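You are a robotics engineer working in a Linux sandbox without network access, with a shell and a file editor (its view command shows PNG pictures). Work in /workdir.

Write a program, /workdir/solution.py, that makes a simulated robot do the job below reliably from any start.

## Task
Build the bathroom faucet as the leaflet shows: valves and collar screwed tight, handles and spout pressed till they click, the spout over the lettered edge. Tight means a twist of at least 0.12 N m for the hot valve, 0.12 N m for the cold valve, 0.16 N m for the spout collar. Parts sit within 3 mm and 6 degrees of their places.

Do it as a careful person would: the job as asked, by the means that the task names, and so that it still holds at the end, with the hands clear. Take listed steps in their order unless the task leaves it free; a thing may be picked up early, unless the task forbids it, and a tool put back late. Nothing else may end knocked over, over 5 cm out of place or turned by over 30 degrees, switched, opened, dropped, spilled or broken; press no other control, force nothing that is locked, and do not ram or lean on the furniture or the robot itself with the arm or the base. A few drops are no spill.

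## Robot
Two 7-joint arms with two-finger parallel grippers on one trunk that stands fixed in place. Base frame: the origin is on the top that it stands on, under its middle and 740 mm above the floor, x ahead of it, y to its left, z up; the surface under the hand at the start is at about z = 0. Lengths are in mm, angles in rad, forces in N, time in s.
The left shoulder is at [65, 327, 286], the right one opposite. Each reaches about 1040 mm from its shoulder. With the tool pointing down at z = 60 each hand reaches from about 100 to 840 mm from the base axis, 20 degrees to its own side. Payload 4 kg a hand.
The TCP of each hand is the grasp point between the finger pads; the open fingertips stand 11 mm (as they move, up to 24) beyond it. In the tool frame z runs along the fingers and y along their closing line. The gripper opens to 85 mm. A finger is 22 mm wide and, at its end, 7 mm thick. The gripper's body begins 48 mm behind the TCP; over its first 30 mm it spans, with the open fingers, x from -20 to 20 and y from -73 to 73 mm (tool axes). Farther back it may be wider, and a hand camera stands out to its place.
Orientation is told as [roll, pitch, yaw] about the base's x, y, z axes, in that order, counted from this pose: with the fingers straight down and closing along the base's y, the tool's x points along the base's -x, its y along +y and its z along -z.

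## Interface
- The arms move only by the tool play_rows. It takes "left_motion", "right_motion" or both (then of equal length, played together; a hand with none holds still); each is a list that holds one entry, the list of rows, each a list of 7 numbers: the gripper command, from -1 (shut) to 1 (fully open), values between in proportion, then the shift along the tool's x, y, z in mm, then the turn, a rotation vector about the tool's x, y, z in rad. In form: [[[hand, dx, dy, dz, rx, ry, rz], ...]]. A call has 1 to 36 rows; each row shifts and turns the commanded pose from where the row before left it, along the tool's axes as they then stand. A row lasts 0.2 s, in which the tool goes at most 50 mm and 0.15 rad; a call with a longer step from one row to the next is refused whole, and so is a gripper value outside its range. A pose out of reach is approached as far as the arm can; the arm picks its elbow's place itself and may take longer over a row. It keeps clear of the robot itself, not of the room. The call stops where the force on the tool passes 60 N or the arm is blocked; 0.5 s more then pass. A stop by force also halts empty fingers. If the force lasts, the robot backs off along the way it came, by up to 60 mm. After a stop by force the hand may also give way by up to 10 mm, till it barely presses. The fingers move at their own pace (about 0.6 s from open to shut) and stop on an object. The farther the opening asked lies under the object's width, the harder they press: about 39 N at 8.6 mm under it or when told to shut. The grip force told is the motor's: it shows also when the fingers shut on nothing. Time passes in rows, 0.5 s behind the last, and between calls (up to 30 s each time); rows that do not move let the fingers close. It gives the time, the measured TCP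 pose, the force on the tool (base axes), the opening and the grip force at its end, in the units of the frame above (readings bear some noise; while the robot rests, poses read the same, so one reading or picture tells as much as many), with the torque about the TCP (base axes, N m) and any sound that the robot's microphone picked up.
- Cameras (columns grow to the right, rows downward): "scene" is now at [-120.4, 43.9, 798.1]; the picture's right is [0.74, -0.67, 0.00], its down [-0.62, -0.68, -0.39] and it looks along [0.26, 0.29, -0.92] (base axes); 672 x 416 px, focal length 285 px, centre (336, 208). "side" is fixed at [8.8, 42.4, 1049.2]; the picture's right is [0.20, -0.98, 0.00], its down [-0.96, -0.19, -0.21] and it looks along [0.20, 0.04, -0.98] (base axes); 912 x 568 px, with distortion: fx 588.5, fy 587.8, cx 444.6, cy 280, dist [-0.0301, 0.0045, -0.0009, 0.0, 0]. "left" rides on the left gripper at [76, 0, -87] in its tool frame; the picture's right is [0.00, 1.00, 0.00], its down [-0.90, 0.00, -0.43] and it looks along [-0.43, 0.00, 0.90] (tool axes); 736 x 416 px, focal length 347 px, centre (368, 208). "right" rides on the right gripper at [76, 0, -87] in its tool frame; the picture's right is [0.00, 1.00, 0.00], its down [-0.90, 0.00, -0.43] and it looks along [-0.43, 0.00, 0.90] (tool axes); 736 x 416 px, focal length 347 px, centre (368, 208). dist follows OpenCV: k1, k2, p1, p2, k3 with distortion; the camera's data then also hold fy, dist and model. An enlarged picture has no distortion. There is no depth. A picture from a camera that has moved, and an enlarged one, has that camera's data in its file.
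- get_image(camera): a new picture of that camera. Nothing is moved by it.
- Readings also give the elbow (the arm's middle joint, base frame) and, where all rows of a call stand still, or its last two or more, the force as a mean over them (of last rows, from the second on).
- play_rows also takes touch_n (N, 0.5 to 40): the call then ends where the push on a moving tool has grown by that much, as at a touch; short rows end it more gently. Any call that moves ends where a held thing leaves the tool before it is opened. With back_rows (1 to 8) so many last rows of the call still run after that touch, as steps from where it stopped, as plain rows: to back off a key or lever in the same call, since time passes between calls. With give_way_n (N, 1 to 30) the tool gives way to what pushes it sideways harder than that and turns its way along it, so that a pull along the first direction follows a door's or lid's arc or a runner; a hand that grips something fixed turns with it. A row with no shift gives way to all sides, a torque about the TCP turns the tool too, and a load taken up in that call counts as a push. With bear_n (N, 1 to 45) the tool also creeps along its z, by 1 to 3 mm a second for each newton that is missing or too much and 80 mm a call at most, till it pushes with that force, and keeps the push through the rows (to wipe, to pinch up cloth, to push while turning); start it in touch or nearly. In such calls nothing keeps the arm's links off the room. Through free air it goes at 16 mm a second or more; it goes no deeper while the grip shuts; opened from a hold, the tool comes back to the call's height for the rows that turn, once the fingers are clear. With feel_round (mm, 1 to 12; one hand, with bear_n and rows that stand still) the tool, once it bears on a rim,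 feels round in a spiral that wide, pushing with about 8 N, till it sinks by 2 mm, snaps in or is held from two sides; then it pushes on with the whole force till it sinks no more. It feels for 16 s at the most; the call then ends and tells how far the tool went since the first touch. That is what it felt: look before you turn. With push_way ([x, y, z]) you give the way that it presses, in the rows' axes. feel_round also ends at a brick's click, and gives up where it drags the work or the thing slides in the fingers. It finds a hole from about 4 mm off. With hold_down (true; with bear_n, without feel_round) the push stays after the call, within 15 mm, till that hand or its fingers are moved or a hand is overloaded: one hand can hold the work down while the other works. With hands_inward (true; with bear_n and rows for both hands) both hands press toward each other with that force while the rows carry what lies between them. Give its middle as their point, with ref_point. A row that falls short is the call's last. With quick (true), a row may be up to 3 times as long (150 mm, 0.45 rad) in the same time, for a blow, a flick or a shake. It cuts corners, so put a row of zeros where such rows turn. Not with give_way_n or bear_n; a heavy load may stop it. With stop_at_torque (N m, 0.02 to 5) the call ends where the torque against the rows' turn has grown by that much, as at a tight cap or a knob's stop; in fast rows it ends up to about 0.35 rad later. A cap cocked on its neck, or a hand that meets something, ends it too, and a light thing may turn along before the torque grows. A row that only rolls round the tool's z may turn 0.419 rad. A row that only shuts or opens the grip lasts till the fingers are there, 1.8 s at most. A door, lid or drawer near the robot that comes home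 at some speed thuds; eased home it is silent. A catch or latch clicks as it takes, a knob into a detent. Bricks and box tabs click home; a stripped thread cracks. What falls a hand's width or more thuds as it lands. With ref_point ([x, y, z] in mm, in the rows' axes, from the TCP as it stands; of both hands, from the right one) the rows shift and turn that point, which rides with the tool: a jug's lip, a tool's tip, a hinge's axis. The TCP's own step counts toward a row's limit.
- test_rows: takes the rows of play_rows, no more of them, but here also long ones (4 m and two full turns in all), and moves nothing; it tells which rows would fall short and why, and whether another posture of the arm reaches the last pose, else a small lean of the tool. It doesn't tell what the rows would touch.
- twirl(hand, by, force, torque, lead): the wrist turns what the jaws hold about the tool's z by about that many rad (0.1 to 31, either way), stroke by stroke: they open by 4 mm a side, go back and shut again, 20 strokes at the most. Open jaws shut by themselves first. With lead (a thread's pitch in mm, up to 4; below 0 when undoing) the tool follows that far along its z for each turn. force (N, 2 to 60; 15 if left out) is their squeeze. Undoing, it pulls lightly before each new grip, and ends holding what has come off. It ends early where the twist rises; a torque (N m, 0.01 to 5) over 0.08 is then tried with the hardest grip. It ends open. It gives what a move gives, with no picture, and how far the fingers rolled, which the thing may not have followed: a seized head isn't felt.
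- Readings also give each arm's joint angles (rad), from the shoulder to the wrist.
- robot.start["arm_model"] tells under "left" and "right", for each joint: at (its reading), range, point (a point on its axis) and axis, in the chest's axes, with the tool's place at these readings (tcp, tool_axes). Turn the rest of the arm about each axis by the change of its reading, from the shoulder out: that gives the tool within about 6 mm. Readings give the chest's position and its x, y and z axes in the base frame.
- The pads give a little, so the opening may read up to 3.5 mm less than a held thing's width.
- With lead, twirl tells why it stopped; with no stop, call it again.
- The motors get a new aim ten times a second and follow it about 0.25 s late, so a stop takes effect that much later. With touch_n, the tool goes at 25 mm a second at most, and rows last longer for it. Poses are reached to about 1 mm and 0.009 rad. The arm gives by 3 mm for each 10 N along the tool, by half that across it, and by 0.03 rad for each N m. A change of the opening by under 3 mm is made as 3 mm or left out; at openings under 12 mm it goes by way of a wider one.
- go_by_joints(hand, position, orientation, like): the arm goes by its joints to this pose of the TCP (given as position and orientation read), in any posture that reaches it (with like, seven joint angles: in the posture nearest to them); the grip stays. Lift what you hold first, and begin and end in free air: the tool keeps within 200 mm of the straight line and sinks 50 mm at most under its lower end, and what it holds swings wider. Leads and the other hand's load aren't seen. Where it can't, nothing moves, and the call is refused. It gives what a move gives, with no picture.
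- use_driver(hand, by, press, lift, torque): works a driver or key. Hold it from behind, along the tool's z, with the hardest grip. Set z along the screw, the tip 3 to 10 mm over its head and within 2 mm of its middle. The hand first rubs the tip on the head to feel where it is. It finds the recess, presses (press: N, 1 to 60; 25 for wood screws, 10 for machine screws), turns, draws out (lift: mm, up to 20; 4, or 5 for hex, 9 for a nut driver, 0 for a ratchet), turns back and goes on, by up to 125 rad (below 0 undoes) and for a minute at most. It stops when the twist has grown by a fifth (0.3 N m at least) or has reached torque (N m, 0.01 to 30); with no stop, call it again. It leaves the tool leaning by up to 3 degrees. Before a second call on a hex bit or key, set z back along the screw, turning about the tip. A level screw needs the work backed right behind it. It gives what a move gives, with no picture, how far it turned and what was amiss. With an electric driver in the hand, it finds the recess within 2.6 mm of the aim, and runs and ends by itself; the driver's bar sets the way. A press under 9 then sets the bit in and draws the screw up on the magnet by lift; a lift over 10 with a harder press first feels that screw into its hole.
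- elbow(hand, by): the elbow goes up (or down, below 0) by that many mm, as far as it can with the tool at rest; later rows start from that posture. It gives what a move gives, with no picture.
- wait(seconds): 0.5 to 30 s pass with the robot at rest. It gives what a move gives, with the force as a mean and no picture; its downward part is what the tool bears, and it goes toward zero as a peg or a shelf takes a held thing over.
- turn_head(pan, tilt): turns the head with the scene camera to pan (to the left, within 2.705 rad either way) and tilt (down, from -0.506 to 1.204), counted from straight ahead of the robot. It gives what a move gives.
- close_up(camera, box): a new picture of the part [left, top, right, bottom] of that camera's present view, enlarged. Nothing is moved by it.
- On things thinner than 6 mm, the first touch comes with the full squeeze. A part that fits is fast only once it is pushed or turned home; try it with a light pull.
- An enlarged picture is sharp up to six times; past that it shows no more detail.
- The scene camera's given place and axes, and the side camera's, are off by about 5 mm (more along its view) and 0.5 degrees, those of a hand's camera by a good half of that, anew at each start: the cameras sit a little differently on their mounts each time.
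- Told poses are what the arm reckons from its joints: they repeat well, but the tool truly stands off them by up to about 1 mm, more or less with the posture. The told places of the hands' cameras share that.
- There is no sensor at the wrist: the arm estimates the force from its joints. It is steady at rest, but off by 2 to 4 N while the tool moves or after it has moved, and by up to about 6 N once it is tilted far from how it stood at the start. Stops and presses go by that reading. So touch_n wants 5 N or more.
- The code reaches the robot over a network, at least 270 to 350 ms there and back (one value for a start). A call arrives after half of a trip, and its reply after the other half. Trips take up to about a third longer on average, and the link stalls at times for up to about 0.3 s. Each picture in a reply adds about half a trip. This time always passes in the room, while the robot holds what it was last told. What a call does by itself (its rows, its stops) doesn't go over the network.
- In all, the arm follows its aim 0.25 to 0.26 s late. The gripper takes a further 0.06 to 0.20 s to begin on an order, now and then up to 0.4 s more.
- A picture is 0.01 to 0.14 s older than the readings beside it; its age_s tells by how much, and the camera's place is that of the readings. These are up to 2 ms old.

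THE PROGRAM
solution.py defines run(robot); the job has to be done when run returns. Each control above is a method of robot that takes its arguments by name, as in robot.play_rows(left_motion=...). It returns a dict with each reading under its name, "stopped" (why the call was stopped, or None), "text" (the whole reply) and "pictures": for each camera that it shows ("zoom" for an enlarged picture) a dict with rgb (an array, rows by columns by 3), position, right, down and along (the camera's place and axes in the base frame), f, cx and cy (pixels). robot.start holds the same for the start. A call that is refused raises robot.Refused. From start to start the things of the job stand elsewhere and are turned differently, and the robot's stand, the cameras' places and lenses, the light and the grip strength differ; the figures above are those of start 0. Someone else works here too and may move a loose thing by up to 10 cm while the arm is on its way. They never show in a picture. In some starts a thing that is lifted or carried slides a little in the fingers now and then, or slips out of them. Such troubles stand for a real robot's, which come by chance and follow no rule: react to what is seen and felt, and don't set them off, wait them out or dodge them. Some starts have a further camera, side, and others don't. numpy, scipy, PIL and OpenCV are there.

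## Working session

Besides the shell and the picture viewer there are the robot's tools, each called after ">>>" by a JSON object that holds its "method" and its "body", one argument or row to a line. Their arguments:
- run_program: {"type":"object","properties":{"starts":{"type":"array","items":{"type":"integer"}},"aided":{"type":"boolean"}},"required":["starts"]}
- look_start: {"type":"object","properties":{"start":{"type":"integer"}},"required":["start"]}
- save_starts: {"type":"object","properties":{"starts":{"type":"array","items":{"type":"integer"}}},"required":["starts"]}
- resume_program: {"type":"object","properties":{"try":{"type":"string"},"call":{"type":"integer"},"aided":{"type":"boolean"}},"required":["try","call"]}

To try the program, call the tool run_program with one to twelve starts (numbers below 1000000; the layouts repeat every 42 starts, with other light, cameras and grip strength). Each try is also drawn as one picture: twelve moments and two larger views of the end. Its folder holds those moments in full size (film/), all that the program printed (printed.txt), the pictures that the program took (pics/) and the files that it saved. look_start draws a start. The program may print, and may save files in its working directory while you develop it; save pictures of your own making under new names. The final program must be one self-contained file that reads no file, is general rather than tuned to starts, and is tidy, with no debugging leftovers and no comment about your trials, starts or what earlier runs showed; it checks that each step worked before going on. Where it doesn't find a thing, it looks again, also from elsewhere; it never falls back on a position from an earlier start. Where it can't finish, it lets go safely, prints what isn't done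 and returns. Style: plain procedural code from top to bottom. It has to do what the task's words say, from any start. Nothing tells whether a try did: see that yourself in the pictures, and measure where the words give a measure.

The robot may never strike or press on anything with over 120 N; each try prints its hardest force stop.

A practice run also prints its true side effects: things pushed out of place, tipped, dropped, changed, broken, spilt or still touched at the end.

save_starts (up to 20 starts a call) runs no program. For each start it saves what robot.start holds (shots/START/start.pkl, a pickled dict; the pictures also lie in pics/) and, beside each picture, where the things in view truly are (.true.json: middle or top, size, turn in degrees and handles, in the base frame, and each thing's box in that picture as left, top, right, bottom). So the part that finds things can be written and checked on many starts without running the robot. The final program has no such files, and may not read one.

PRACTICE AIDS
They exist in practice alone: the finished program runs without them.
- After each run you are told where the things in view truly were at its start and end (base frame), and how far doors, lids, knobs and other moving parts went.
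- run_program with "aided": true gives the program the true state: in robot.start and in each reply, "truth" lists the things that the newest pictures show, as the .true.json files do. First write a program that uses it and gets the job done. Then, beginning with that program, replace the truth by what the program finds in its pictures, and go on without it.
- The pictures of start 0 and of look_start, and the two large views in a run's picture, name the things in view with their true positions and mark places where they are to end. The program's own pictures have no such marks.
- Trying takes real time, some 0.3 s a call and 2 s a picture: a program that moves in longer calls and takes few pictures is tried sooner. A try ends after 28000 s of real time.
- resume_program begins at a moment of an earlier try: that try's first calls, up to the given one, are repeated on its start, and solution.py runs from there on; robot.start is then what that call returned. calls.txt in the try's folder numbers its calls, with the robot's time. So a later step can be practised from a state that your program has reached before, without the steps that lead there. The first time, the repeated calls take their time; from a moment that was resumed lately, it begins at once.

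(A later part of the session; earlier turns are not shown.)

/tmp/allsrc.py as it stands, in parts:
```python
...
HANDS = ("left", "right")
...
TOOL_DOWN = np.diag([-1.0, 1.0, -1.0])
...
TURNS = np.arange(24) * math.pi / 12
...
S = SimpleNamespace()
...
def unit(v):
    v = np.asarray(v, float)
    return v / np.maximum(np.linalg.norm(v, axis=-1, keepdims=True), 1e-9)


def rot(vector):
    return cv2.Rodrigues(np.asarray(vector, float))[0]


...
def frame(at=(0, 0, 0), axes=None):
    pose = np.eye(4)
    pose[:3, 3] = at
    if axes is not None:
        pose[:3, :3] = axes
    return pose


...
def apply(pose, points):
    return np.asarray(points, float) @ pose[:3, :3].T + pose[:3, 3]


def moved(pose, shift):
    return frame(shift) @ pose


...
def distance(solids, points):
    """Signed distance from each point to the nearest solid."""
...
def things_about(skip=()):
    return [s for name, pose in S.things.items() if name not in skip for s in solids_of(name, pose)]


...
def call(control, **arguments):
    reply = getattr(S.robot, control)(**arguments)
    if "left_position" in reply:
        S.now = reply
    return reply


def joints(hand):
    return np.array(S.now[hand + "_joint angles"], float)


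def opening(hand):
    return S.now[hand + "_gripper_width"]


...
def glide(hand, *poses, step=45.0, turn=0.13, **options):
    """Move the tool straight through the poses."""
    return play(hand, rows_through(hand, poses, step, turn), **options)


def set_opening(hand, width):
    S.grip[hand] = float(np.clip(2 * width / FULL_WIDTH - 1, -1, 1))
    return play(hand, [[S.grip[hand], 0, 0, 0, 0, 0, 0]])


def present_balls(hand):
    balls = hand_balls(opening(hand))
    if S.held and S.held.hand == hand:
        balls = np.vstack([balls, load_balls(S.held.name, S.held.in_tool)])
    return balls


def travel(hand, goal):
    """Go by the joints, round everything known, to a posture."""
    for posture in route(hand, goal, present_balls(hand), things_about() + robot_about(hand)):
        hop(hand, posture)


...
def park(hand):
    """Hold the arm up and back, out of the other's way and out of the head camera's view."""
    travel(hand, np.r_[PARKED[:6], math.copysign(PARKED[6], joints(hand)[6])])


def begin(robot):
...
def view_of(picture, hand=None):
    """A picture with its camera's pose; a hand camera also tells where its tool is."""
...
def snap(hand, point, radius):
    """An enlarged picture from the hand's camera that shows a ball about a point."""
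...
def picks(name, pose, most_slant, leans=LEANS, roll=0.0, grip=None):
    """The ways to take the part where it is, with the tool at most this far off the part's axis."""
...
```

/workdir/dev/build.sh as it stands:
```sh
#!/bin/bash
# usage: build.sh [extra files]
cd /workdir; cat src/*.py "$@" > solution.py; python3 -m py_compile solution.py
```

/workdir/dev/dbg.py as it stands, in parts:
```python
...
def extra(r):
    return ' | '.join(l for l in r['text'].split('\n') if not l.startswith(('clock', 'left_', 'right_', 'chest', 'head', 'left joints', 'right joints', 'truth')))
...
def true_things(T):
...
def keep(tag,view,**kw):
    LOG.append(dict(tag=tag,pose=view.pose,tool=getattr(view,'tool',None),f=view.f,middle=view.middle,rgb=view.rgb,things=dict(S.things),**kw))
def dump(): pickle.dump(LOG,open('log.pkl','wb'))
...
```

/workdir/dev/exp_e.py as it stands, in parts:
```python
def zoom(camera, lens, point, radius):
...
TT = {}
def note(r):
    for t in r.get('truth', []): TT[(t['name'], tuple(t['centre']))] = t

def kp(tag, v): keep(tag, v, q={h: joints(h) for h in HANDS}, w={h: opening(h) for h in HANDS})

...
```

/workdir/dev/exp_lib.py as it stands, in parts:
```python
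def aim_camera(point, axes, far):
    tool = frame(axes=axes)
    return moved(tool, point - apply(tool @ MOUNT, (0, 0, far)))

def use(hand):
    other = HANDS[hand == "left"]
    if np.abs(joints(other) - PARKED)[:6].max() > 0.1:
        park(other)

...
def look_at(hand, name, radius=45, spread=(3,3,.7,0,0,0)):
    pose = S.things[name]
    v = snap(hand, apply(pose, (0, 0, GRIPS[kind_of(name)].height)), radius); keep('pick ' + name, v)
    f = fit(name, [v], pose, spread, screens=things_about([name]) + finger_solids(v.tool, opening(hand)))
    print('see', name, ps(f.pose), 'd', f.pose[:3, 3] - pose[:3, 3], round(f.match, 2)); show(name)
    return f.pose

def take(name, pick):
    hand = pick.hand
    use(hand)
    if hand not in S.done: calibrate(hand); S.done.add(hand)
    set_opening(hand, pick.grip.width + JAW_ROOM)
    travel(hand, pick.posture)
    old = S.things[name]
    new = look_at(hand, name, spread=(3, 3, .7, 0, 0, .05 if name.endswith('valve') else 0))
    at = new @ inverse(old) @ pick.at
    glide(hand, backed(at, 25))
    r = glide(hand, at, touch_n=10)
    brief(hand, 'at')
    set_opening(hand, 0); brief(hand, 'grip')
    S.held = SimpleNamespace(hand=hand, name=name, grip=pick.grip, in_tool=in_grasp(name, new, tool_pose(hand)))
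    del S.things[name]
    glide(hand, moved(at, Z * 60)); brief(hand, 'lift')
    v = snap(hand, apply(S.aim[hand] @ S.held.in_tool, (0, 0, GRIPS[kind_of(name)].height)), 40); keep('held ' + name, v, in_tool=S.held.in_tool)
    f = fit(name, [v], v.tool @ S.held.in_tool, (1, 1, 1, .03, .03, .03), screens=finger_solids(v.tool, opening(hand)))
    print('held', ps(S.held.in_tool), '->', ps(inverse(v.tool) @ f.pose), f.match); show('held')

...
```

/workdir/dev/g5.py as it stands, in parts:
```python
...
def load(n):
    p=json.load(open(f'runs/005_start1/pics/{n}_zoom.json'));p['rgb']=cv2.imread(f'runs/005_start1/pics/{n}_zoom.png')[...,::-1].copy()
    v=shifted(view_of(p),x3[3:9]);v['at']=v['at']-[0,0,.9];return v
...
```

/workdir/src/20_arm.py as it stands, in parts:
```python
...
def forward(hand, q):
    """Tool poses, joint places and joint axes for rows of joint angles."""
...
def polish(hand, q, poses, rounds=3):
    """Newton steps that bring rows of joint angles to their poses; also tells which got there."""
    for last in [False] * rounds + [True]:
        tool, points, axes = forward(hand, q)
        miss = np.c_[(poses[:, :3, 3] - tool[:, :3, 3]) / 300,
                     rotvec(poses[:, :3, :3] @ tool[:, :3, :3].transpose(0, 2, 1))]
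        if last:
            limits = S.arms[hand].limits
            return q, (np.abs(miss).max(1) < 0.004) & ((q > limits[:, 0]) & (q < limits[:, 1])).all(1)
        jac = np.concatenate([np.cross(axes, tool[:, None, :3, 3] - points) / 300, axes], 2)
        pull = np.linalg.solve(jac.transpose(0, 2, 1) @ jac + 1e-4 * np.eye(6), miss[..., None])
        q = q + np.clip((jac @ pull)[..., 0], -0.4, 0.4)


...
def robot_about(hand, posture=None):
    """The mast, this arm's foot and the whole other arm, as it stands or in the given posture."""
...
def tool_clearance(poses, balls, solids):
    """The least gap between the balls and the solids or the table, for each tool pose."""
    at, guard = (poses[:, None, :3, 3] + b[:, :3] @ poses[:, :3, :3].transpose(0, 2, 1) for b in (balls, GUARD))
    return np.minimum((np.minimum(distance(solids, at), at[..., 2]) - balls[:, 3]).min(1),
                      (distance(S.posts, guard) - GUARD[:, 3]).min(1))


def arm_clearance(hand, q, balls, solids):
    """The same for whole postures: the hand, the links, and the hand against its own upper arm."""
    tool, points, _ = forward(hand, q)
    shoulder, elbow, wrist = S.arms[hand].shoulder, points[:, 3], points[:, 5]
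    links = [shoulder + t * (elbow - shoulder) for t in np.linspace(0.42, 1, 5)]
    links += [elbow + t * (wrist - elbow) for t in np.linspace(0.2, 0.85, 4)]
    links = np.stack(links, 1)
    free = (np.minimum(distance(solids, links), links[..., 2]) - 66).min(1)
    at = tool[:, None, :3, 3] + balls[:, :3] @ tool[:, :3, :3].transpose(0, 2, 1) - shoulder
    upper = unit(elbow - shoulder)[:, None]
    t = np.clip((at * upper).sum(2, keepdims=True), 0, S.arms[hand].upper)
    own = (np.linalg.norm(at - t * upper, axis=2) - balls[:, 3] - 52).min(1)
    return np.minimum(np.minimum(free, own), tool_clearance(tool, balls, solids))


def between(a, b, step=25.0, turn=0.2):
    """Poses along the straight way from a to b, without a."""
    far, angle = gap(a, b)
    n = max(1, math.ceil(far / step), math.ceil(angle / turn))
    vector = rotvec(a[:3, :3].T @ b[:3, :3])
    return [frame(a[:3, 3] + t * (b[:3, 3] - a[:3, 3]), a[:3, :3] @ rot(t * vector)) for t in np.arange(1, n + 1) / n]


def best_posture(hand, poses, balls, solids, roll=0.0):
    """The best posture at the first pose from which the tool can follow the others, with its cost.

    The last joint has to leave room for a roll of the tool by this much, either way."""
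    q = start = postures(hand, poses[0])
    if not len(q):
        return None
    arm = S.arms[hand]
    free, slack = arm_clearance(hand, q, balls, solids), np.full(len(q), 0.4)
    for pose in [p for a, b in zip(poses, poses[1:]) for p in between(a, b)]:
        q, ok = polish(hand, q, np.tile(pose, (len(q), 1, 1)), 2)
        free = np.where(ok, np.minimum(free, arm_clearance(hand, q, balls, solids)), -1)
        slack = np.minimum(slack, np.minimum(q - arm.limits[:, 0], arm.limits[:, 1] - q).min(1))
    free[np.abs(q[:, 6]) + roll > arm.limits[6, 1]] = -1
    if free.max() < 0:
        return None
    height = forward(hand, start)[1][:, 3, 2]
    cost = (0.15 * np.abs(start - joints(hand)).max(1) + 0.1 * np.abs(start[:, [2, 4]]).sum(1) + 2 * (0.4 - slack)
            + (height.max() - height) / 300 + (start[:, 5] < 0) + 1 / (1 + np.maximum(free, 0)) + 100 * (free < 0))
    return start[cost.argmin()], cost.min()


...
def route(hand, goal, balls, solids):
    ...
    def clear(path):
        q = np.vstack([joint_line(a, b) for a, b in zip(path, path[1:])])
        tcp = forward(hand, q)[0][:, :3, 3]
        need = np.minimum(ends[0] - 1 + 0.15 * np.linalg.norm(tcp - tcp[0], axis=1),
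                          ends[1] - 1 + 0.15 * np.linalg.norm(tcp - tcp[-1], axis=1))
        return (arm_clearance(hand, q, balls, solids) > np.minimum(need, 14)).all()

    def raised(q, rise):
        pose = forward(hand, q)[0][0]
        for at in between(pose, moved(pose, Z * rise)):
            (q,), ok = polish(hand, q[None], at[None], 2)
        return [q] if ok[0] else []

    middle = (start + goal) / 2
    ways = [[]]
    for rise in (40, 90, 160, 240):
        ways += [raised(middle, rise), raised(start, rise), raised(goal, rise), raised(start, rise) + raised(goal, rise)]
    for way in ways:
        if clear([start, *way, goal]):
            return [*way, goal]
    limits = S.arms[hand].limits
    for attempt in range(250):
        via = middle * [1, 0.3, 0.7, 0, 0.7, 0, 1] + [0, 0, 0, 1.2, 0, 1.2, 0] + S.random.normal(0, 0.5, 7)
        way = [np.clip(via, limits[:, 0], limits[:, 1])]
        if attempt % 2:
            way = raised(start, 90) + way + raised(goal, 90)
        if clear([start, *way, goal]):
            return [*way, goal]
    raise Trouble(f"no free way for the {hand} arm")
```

View /workdir/view/a.png

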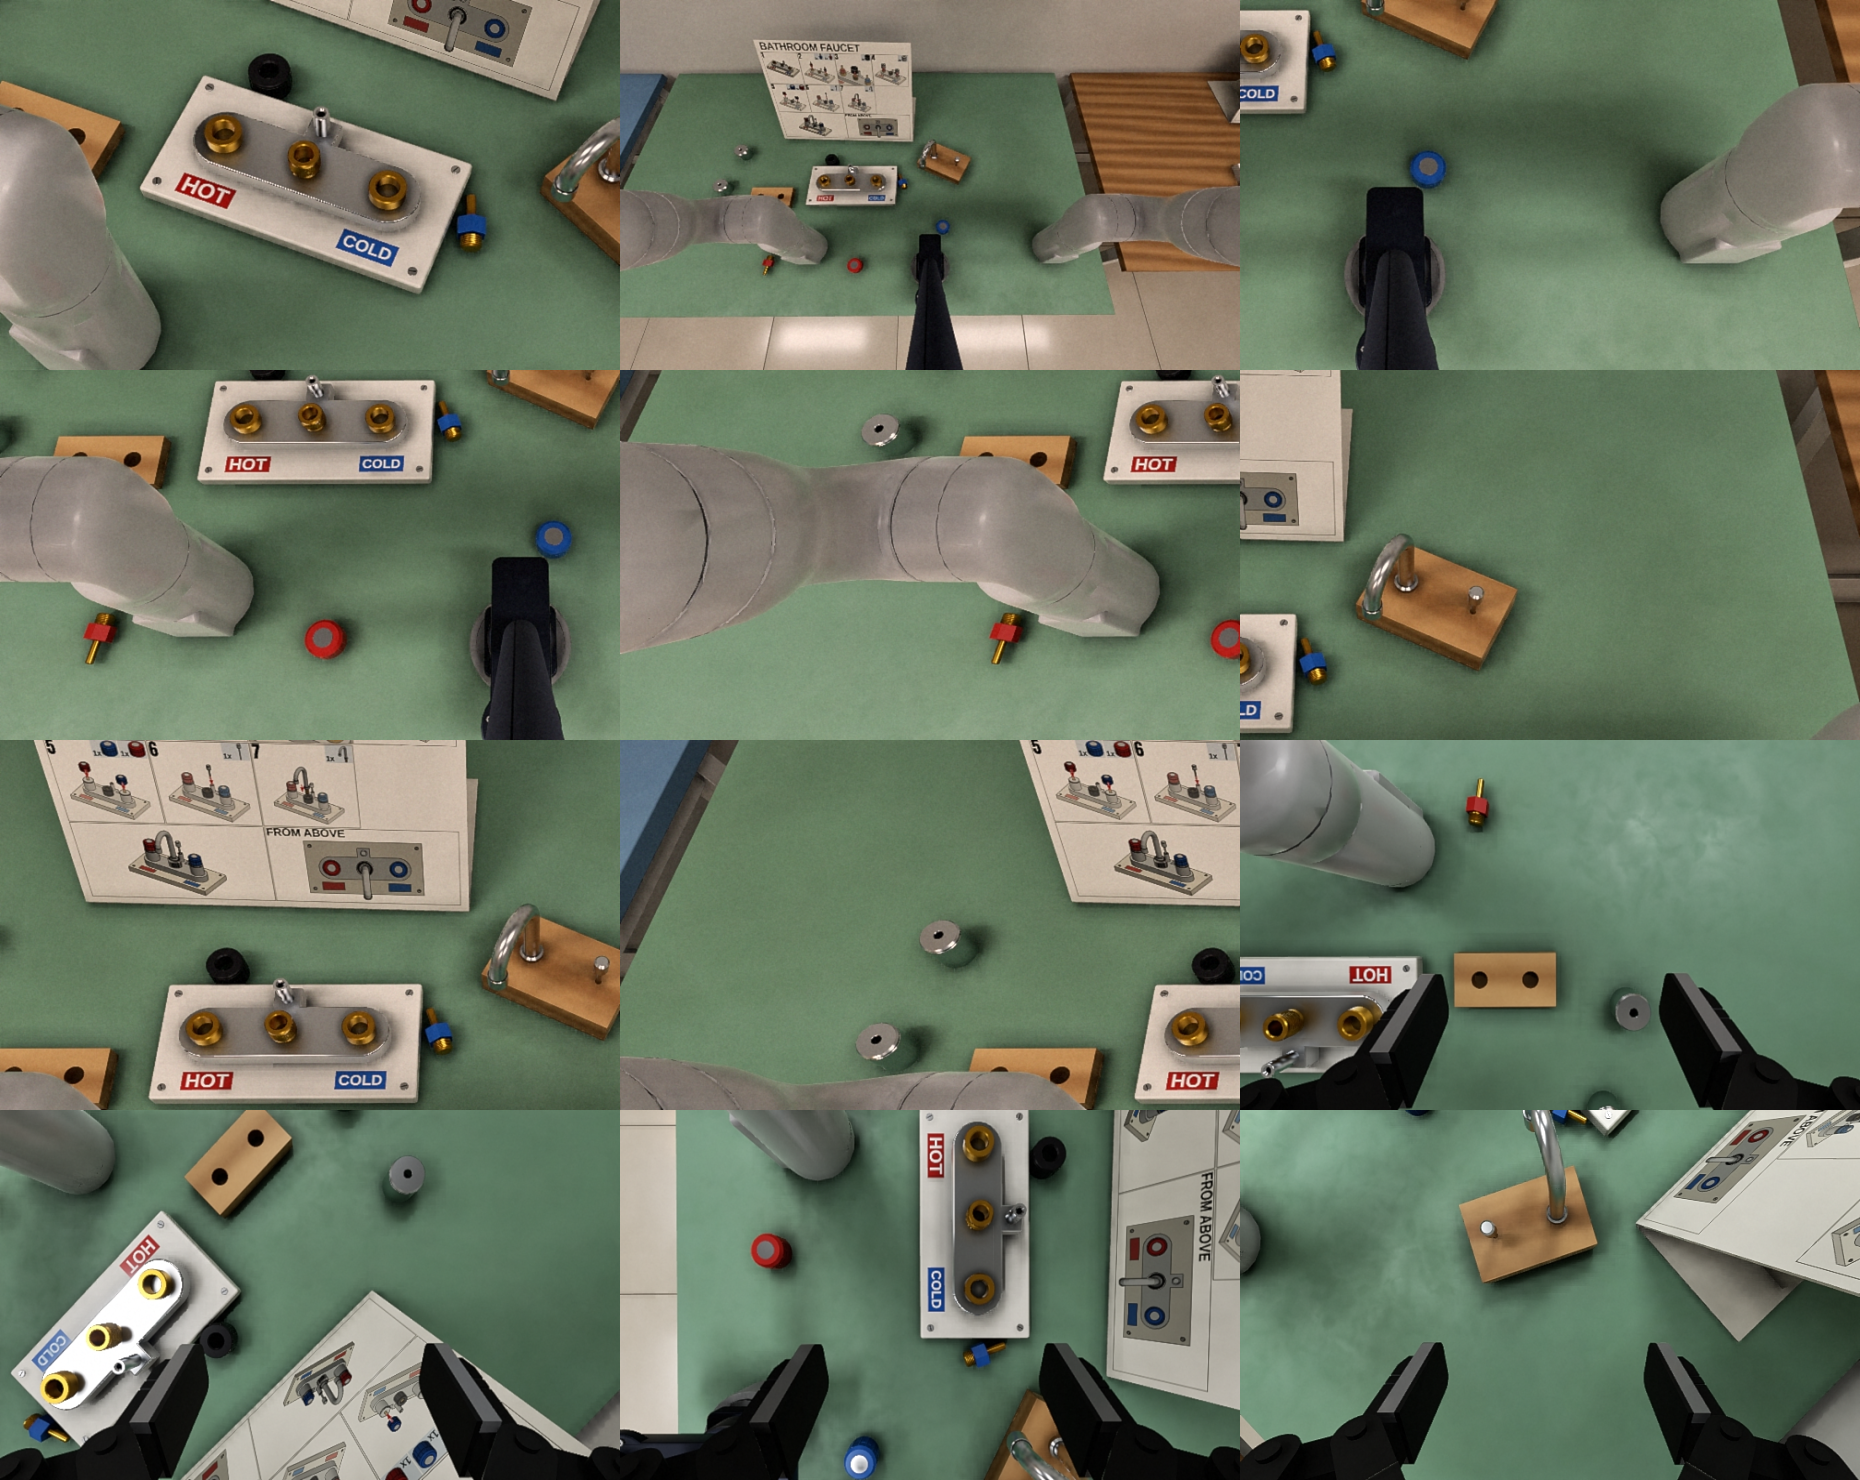

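```bash
cd /workdir && python3 - <<'EOF'
import re
p='src/20_arm.py'; s=open(p).read()
old=s[s.index('def arm_clearance'):s.index('def between')]
new='''def arm_clearance(hand, q, balls, solids):
    """The same for rows of joint angles, in two columns: for the links and for the hand."""
    tool, points, _ = forward(hand, q)
    shoulder, elbow, wrist = S.arms[hand].shoulder, points[:, 3], points[:, 5]
    links = [shoulder + t * (elbow - shoulder) for t in np.linspace(0.42, 1, 5)]
    links += [elbow + t * (wrist - elbow) for t in np.linspace(0.2, 1, 5)]
    links = np.stack(links, 1)
    free = (np.minimum(distance(solids, links), links[..., 2]) - 66).min(1)
    at = tool[:, None, :3, 3] + balls[:, :3] @ tool[:, :3, :3].transpose(0, 2, 1) - shoulder
    upper = unit(elbow - shoulder)[:, None]
    t = np.clip((at * upper).sum(2, keepdims=True), 0, S.arms[hand].upper)
    own = (np.linalg.norm(at - t * upper, axis=2) - balls[:, 3] - 52).min(1)
    return np.c_[free, np.minimum(own, tool_clearance(tool, balls, solids))]


'''
s=s.replace(old,new)
s=s.replace("free, slack = arm_clearance(hand, q, balls, solids), np","free, slack = arm_clearance(hand, q, balls, solids).min(1), np")
s=s.replace("np.minimum(free, arm_clearance(hand, q, balls, solids)), -1)","np.minimum(free, arm_clearance(hand, q, balls, solids).min(1)), -1)")
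old=s[s.index('        need = np.minimum(ends[0]'):s.index('    def raised')]
new='''        need = np.minimum(ends[0, 1] - 1 + 0.15 * np.linalg.norm(tcp - tcp[0], axis=1),
                          ends[1, 1] - 1 + 0.15 * np.linalg.norm(tcp - tcp[-1], axis=1))
        links, fingers = arm_clearance(hand, q, balls, solids).T
        return (links > min(0, *ends[:, 0]) - 2).all() and (fingers > np.minimum(need, 14)).all()

'''
s=s.replace(old,new)
old=s[s.index('    limits = S.arms[hand].limits\n    for attempt'):s.index('        if attempt % 2')]
new='''    for attempt in range(250):
        way = [middle * [1, 0.3, 0.7, 0, 0.7, 0, 1] + [0, 0, 0, 1.3, 0, 1.3, 0] + S.random.uniform(-0.6, 0.6, 7)]
        way[0] = np.clip(way[0], *S.arms[hand].limits.T)
'''
s=s.replace(old,new)
open(p,'w').write(s)
EOF
cat > dev/exp_g.py <<'EOF'


def run(robot):
    begin(robot); note(robot.start); S.done = set(HANDS)
    S.things = true_things(TT.values()); P = S.things['plate']
    rng = np.random.default_rng(int(abs(S.things['spout'][0, 3])))
    try:
        for h in HANDS: park(h)
        for name in ('collar', 'first cover', 'second cover', 'hot handle', 'cold handle', 'rod', 'spout', 'hot valve'):
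            if name not in S.things: continue
            pose = S.things[name]
            try:
                pick = next(picks(name, pose, 9, leans=(0, .26, -.26)))
                hand = pick.hand
                take(name, pick)
                up = moved(S.aim[hand], Z * (20 if name == 'spout' else 0))
                for tilt in rng.permutation([-.9, .9]):
                    if name.endswith('valve') or name in ('cold handle', 'rod'): tilt = 0
                    out = moved(up, unit((P[:3, 3] + (-110, -130, 0) - up[:3, 3]) * (1, 1, 0)) * (90 if name in ('rod', 'spout') else 0)) @ frame(axes=rot(Y * tilt))
                    if arm_clearance(hand, polish(hand, joints(hand)[None], out[None], 9)[0], present_balls(hand), things_about() + robot_about(hand)).min() > 0: break
                else: out = up
                glide(hand, up, out)
                v = snap(hand, apply(S.aim[hand] @ S.held.in_tool, (0, 0, 30)), 60); keep('carried ' + name, v, in_tool=S.held.in_tool)
                r = set_opening(hand, 85); S.held = None; print(name, extra(r)); robot.wait(seconds=2)
                glide(hand, moved(up, Z * 30))
                r = call('get_image', camera=hand); keep('dropped ' + name, view_of(r['pictures'][hand], hand), truth=r['truth'], q={h: joints(h) for h in HANDS}, w={h: opening(h) for h in HANDS})
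            except (Trouble, StopIteration) as t: print(name, t)
        for h in HANDS: park(h)
        TT.clear()
        call('turn_head', pan=0.0, tilt=1.15)
        r = call('get_image', camera='scene'); note(r); lens = r['pictures']['scene']; kp('head', view_of(lens))
        for x in (-150, 150):
            for y in (-400, 0, 400):
                kp(f'tile', zoom('scene', lens, apply(P, (x, y, 0)), 210))
        for t in list(TT.values()):
            if t['tilt'] < 10 or 'block' in t['name']: continue
            point = np.array(t['centre']); hand = HANDS[int(point[1] < 100)]; use(hand)
            solids = things_about() + robot_about(hand)
            for far, tip in ((260, .44), (190, 0)):
                found = [b for yaw in TURNS[::3] for b in [best_posture(hand, [aim_camera(point, rot(Z * yaw) @ TOOL_DOWN @ rot(Y * tip), far)], present_balls(hand), solids)] if b]
                if found:
                    travel(hand, min(found, key=lambda f: f[1])[0]); kp('near ' + t['name'], snap(hand, point, 90 if 'spout' in t['name'] else 50))
    finally:
        dump(); pickle.dump((list(TT.values()), {k: v for k, v in robot.start.items() if k != 'pictures'}), open('truth.pkl', 'wb'))
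        print([(t['name'], t['tilt']) for t in TT.values() if t['tilt'] > 5])
EOF
sed -n '/^def run/q;p' dev/exp_e.py > dev/exp_lib2.py
sed -i "s/^    print('see'/    if 0: print('see'/; s/^    brief(hand, 'at')//; s/; brief(hand, 'grip')//; s/; brief(hand, 'lift')//; s/^    print('held'/    if 0: print('held'/" dev/exp_lib.py
dev/build.sh dev/dbg.py dev/exp_lib.py dev/exp_lib2.py dev/exp_g.py
```

```text
(no output)
```

>>> {"method": "run_program", "body": {
  "starts": [8,16,19,26],
  "aided": true
}}

```text
start 8: the program ran to its end; ended at 236 s after 149 calls; force stops 0; side effects: none; picture: runs/019_start8/film.png
truly, at the start (base frame, mm): valve cover middle [520.0, 550.0, 19.0], turned -150.0 degrees; valve cover middle [372.0, 525.0, 19.0], turned 55.0 degrees; plug rod middle [402.0, -68.0, 41.0], turned -79.0 degrees; hot valve middle [366.0, 394.0, 12.0], turned -11.0 degrees; hot faucet handle middle [419.0, 191.0, 13.0], turned 134.0 degrees; cold valve middle [148.0, 513.0, 12.0], turned 48.0 degrees; cold faucet handle middle [173.0, 8.0, 13.0], turned 98.0 degrees; spout collar middle [401.0, 301.0, 13.0], turned 73.0 degrees; faucet spout middle [352.0, 0.0, 80.0], turned -79.0 degrees; spout block middle [394.0, -28.0, 17.0], turned -79.0 degrees; leaflet middle [630.0, 235.0, 133.0], turned -90.0 degrees; valve block middle [262.0, 465.0, 10.0], turned -90.0 degrees
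truly, at the end (base frame, mm): valve cover middle [497.0, 548.0, 20.0], turned -178.0 degrees; valve cover middle [415.0, 599.0, 19.0], turned 54.0 degrees; plug rod middle [401.0, -67.0, 41.0], turned -72.0 degrees; hot valve middle [362.0, 393.0, 12.0], turned -7.0 degrees; hot faucet handle middle [383.0, 102.0, 19.0], turned 84.0 degrees; cold valve middle [148.0, 513.0, 12.0], turned 48.0 degrees; cold faucet handle middle [173.0, 8.0, 13.0], turned 94.0 degrees; spout collar middle [401.0, 301.0, 13.0], turned 80.0 degrees; faucet spout middle [354.0, 110.0, 11.0], turned -25.0 degrees; spout block middle [394.0, -28.0, 17.0], turned -79.0 degrees; leaflet middle [630.0, 235.0, 133.0], turned -90.0 degrees; valve block middle [262.0, 465.0, 10.0], turned -90.0 degrees
collar 
first cover 
second cover 
hot handle 
cold handle 
rod 
spout heard: thud
hot valve 
[('valve cover', 90), ('hot valve', 90), ('hot faucet handle', 85), ('cold valve', 90), ('faucet spout', 92)]

start 16: the program ran to its end; ended at 202 s after 131 calls; force stops 0; side effects: none; picture: runs/019_start16/film.png
truly, at the start (base frame, mm): valve cover middle [313.0, 617.0, 19.0], turned 121.0 degrees; valve cover middle [432.0, 448.0, 19.0], turned 79.0 degrees; plug rod middle [413.0, 21.0, 41.0], turned -105.0 degrees; hot valve middle [172.0, 280.0, 12.0], turned -83.0 degrees; hot faucet handle middle [314.0, 12.0, 13.0], turned 177.0 degrees; cold valve middle [180.0, 368.0, 12.0], turned -157.0 degrees; cold faucet handle middle [208.0, 7.0, 13.0], turned -93.0 degrees; spout collar middle [358.0, 512.0, 13.0], turned -91.0 degrees; faucet spout middle [397.0, 103.0, 80.0], turned -105.0 degrees; spout block middle [423.0, 60.0, 17.0], turned -105.0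 degrees; valve block middle [262.0, 465.0, 10.0], turned -90.0 degrees; leaflet middle [623.0, 174.0, 133.0], turned -84.0 degrees
truly, at the end (base frame, mm): 
collar 
first cover 
second cover 
hot handle 
cold handle 
rod 
spout heard: thud
hot valve 
[]

start 19: the program ran to its end; ended at 288 s after 167 calls; force stops 0; side effects: none; picture: runs/019_start19/film.png
truly, at the start (base frame, mm): valve cover middle [425.0, 412.0, 19.0], turned 55.0 degrees; valve cover middle [419.0, 300.0, 19.0], turned 157.0 degrees; plug rod middle [353.0, -60.0, 41.0], turned -110.0 degrees; hot valve middle [88.0, 212.0, 12.0], turned -130.0 degrees; hot faucet handle middle [388.0, 193.0, 13.0], turned 22.0 degrees; cold valve middle [187.0, 252.0, 12.0], turned -85.0 degrees; cold faucet handle middle [485.0, -47.0, 13.0], turned 68.0 degrees; spout collar middle [395.0, 498.0, 13.0], turned -134.0 degrees; faucet spout middle [345.0, 23.0, 80.0], turned -110.0 degrees; spout block middle [367.0, -22.0, 17.0], turned -110.0 degrees; leaflet middle [644.0, 266.0, 133.0], turned -95.0 degrees; valve block middle [262.0, 465.0, 10.0], turned -90.0 degrees
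truly, at the end (base frame, mm): valve cover middle [418.0, 464.0, 19.0], turned 10.0 degrees; valve cover middle [485.0, 212.0, 20.0], turned -89.0 degrees; plug rod middle [277.0, 9.0, 6.0], turned -115.0 degrees; hot valve middle [184.0, 282.0, 12.0], turned -58.0 degrees; hot faucet handle middle [389.0, 201.0, 13.0], turned -2.0 degrees; cold valve middle [187.0, 251.0, 12.0], turned -85.0 degrees; cold faucet handle middle [485.0, -107.0, 13.0], turned 68.0 degrees; spout collar middle [398.0, 500.0, 19.0], turned -152.0 degrees; faucet spout middle [401.0, -116.0, 24.0], turned 146.0 degrees; spout block middle [367.0, -22.0, 17.0], turned -110.0 degrees
collar 
first cover 
second cover 
hot handle 
cold handle 
rod heard: thud
spout heard: thud, thud
hot valve 
[('valve cover', 180), ('valve cover', 90), ('plug rod', 85), ('hot valve', 90), ('cold valve', 90), ('spout collar', 90), ('faucet spout', 81)]

start 26: the program ran to its end; ended at 281 s after 167 calls; force stops 0; side effects: none; picture: runs/019_start26/film.png
truly, at the start (base frame, mm): valve cover middle [465.0, 275.0, 19.0], turned -69.0 degrees; valve cover middle [403.0, 30.0, 19.0], turned 119.0 degrees; plug rod middle [394.0, -186.0, 41.0], turned -130.0 degrees; hot valve middle [221.0, 184.0, 12.0], turned -8.0 degrees; hot faucet handle middle [194.0, -186.0, 13.0], turned 160.0 degrees; cold valve middle [182.0, 294.0, 12.0], turned 38.0 degrees; cold faucet handle middle [218.0, -34.0, 13.0], turned -120.0 degrees; spout collar middle [392.0, 226.0, 13.0], turned -130.0 degrees; faucet spout middle [415.0, -106.0, 80.0], turned -130.0 degrees; spout block middle [420.0, -156.0, 17.0], turned -130.0 degrees; leaflet middle [640.0, 133.0, 133.0], turned -88.0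 degrees; valve block middle [262.0, 315.0, 10.0], turned -90.0 degrees
truly, at the end (base frame, mm): valve cover middle [454.0, 236.0, 19.0], turned 69.0 degrees; valve cover middle [483.0, -34.0, 19.0], turned -21.0 degrees; plug rod middle [293.0, -148.0, 6.0], turned -96.0 degrees; hot valve middle [221.0, 184.0, 12.0], turned -8.0 degrees; hot faucet handle middle [148.0, -301.0, 19.0], turned 69.0 degrees; cold valve middle [182.0, 294.0, 12.0], turned 38.0 degrees; cold faucet handle middle [170.0, -72.0, 13.0], turned 48.0 degrees; spout collar middle [398.0, 226.0, 19.0], turned 164.0 degrees; faucet spout middle [250.0, -38.0, 11.0], turned -102.0 degrees; spout block middle [421.0, -156.0, 17.0], turned -129.0 degrees; valve block middle [262.0, 315.0, 10.0], turned -90.0 degrees; leaflet middle [640.0, 133.0, 133.0], turned -88.0 degrees
collar 
first cover 
second cover 
hot handle 
cold handle 
rod 
spout heard: thud
hot valve 
[('valve cover', 180), ('valve cover', 180), ('plug rod', 85), ('hot valve', 90), ('hot faucet handle', 90), ('cold valve', 90), ('cold faucet handle', 180), ('spout collar', 90), ('faucet spout', 92)]
```

```bash
cd /workdir && python3 - <<'EOF'
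import pickle,cv2,numpy as np
ims=[]
for s in (8,19,26):
    L=pickle.load(open(f'/workdir/runs/019_start{s}/log.pkl','rb'))
    for l in L:
        if (l['tag'].startswith('near') and 'valve' != l['tag'][-5:]) or (s==19 and l['tag'] in('carried spout','carried rod')):
            im=l['rgb'][:,128:608]; im=cv2.resize(im,(300,260),interpolation=cv2.INTER_AREA).copy(); cv2.putText(im,f"{s} {l['tag']}",(2,12),0,.45,(255,255,0)); ims.append(im)
print(len(ims))
while len(ims)%6: ims.append(0*ims[0])
cv2.imwrite('/workdir/view/a.png',np.vstack([np.hstack(ims[k:k+6]) for k in range(0,len(ims),6)])[...,::-1])
EOF
```

```text
31
```

View /workdir/view/a.png

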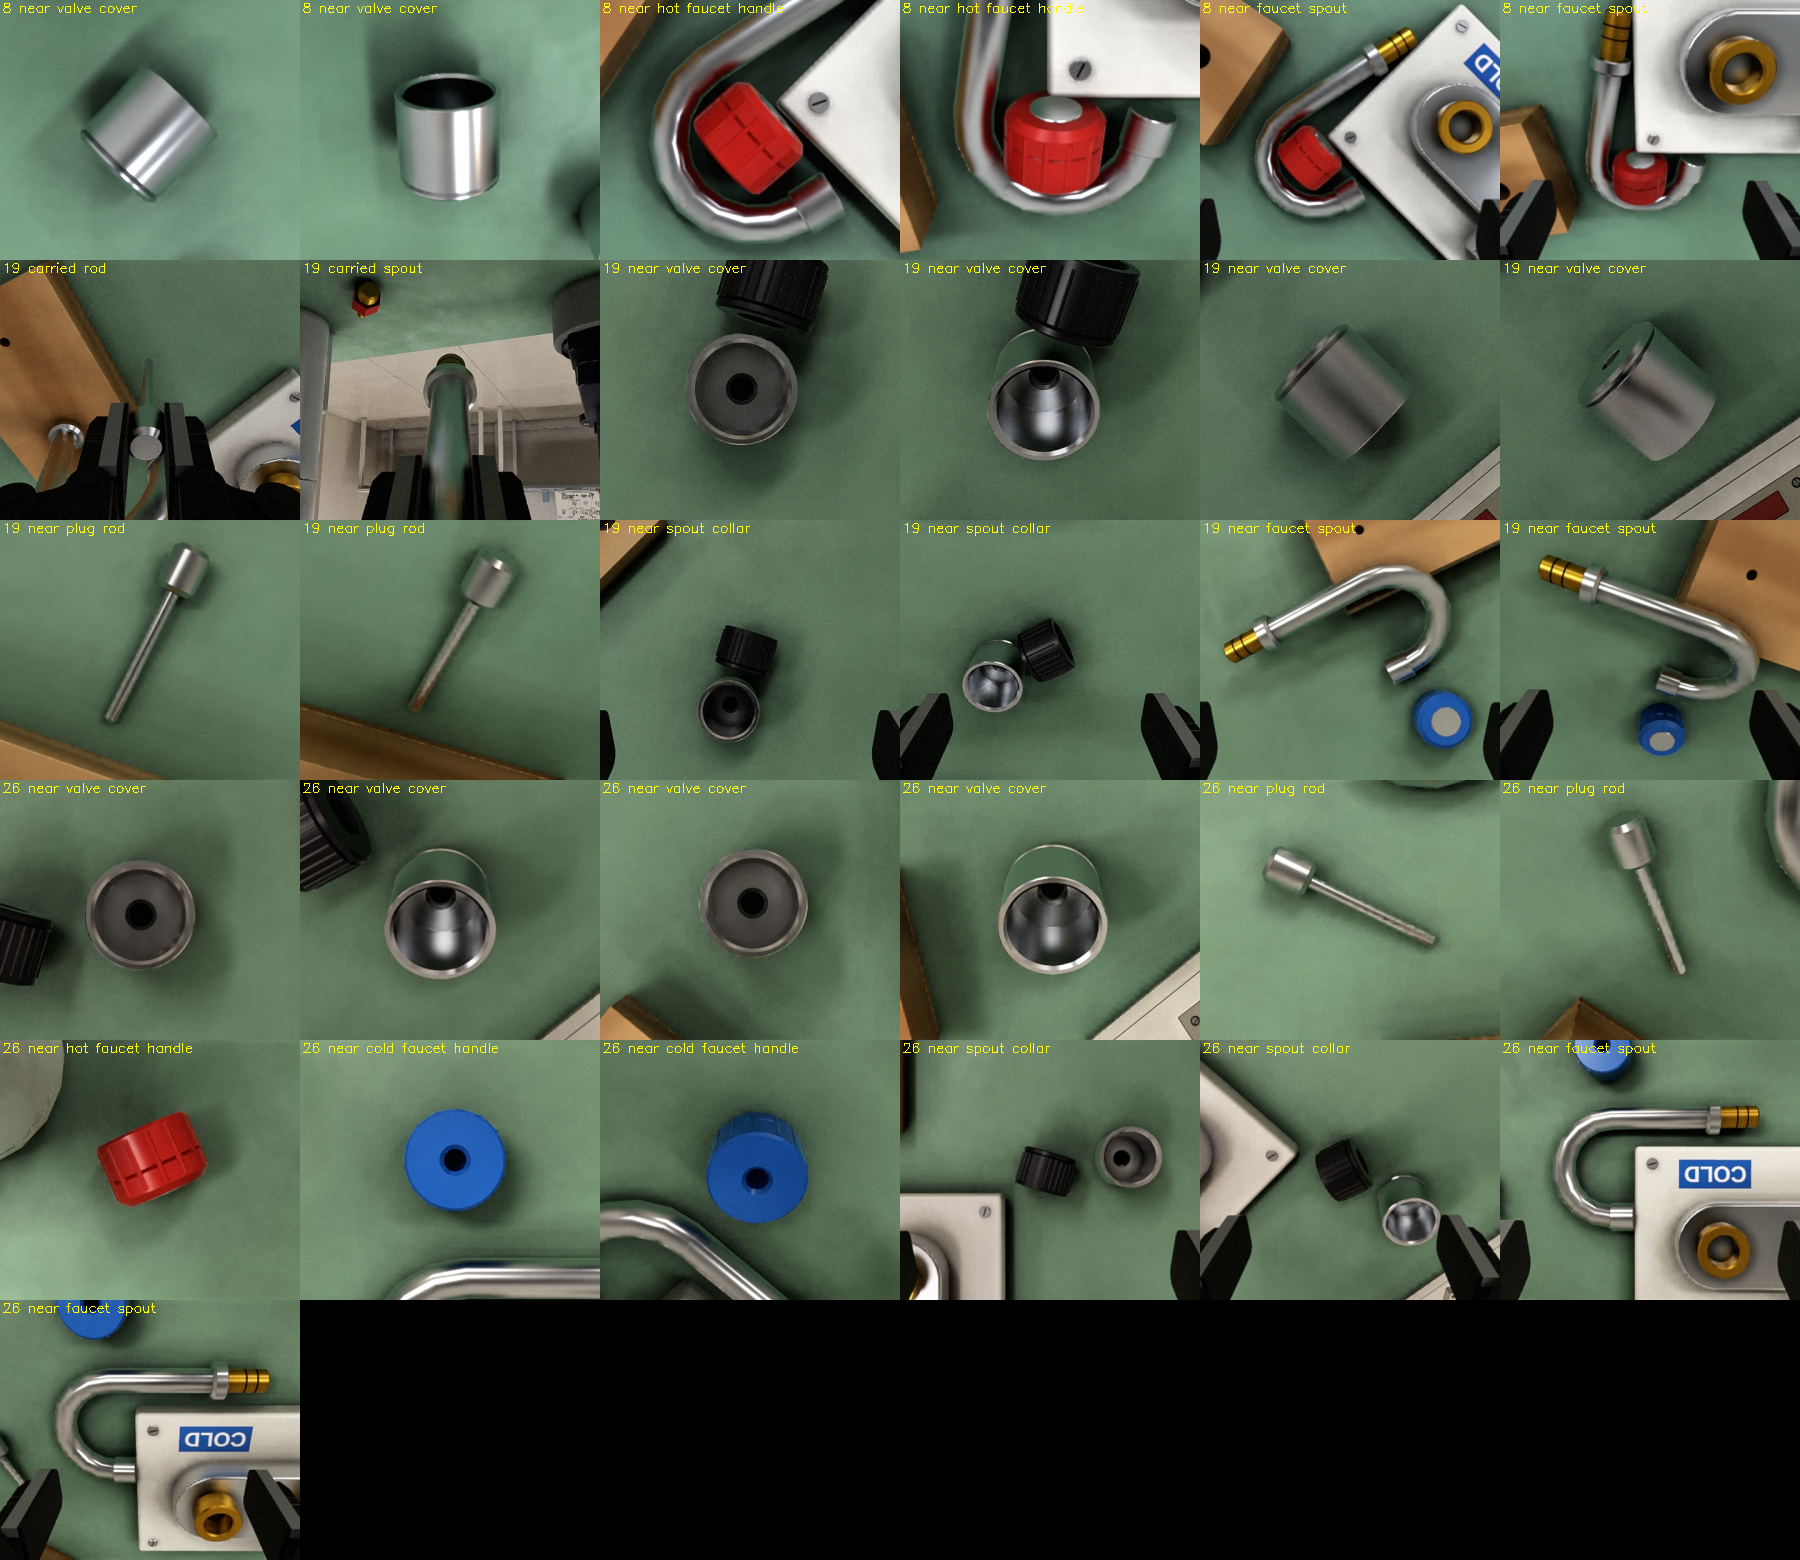

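```bash
cd /workdir && tail -5 runs/019_start16/calls.txt; cat runs/019_start16/printed.txt | tail -5; python3 - <<'EOF'
import pickle,cv2,numpy as np
L=pickle.load(open(f'/workdir/runs/019_start16/log.pkl','rb'))
ims=[cv2.resize(l['rgb'],(448,277)) for l in L if l['tag'] in('head','tile','dropped hot valve')][:4]
print([ (l['tag'],l['pose'].round(2),l['q']) for l in L if l['tag']=='head'])
cv2.imwrite('/workdir/view/a.png',np.hstack(ims)[...,::-1])
EOF
```

```text
127 200.2 s close_up
128 200.7 s close_up
129 201.2 s close_up
130 201.7 s close_up
131 202.2 s close_up
cold handle 
rod 
spout heard: thud
hot valve 
[]
[('head', array([[-0.000e+00, -9.100e-01,  4.100e-01, -9.890e+01],
       [-1.000e+00,  0.000e+00, -0.000e+00, -1.000e-01],
       [ 0.000e+00, -4.100e-01, -9.100e-01,  7.997e+02],
       [ 0.000e+00,  0.000e+00,  0.000e+00,  1.000e+00]]), {'left': array([-0.026, -0.347, -0.002,  0.897, -0.026,  1.304, -1.553]), 'right': array([-0.016, -0.353,  0.003,  0.906, -0.024,  1.295, -1.555])})]
```

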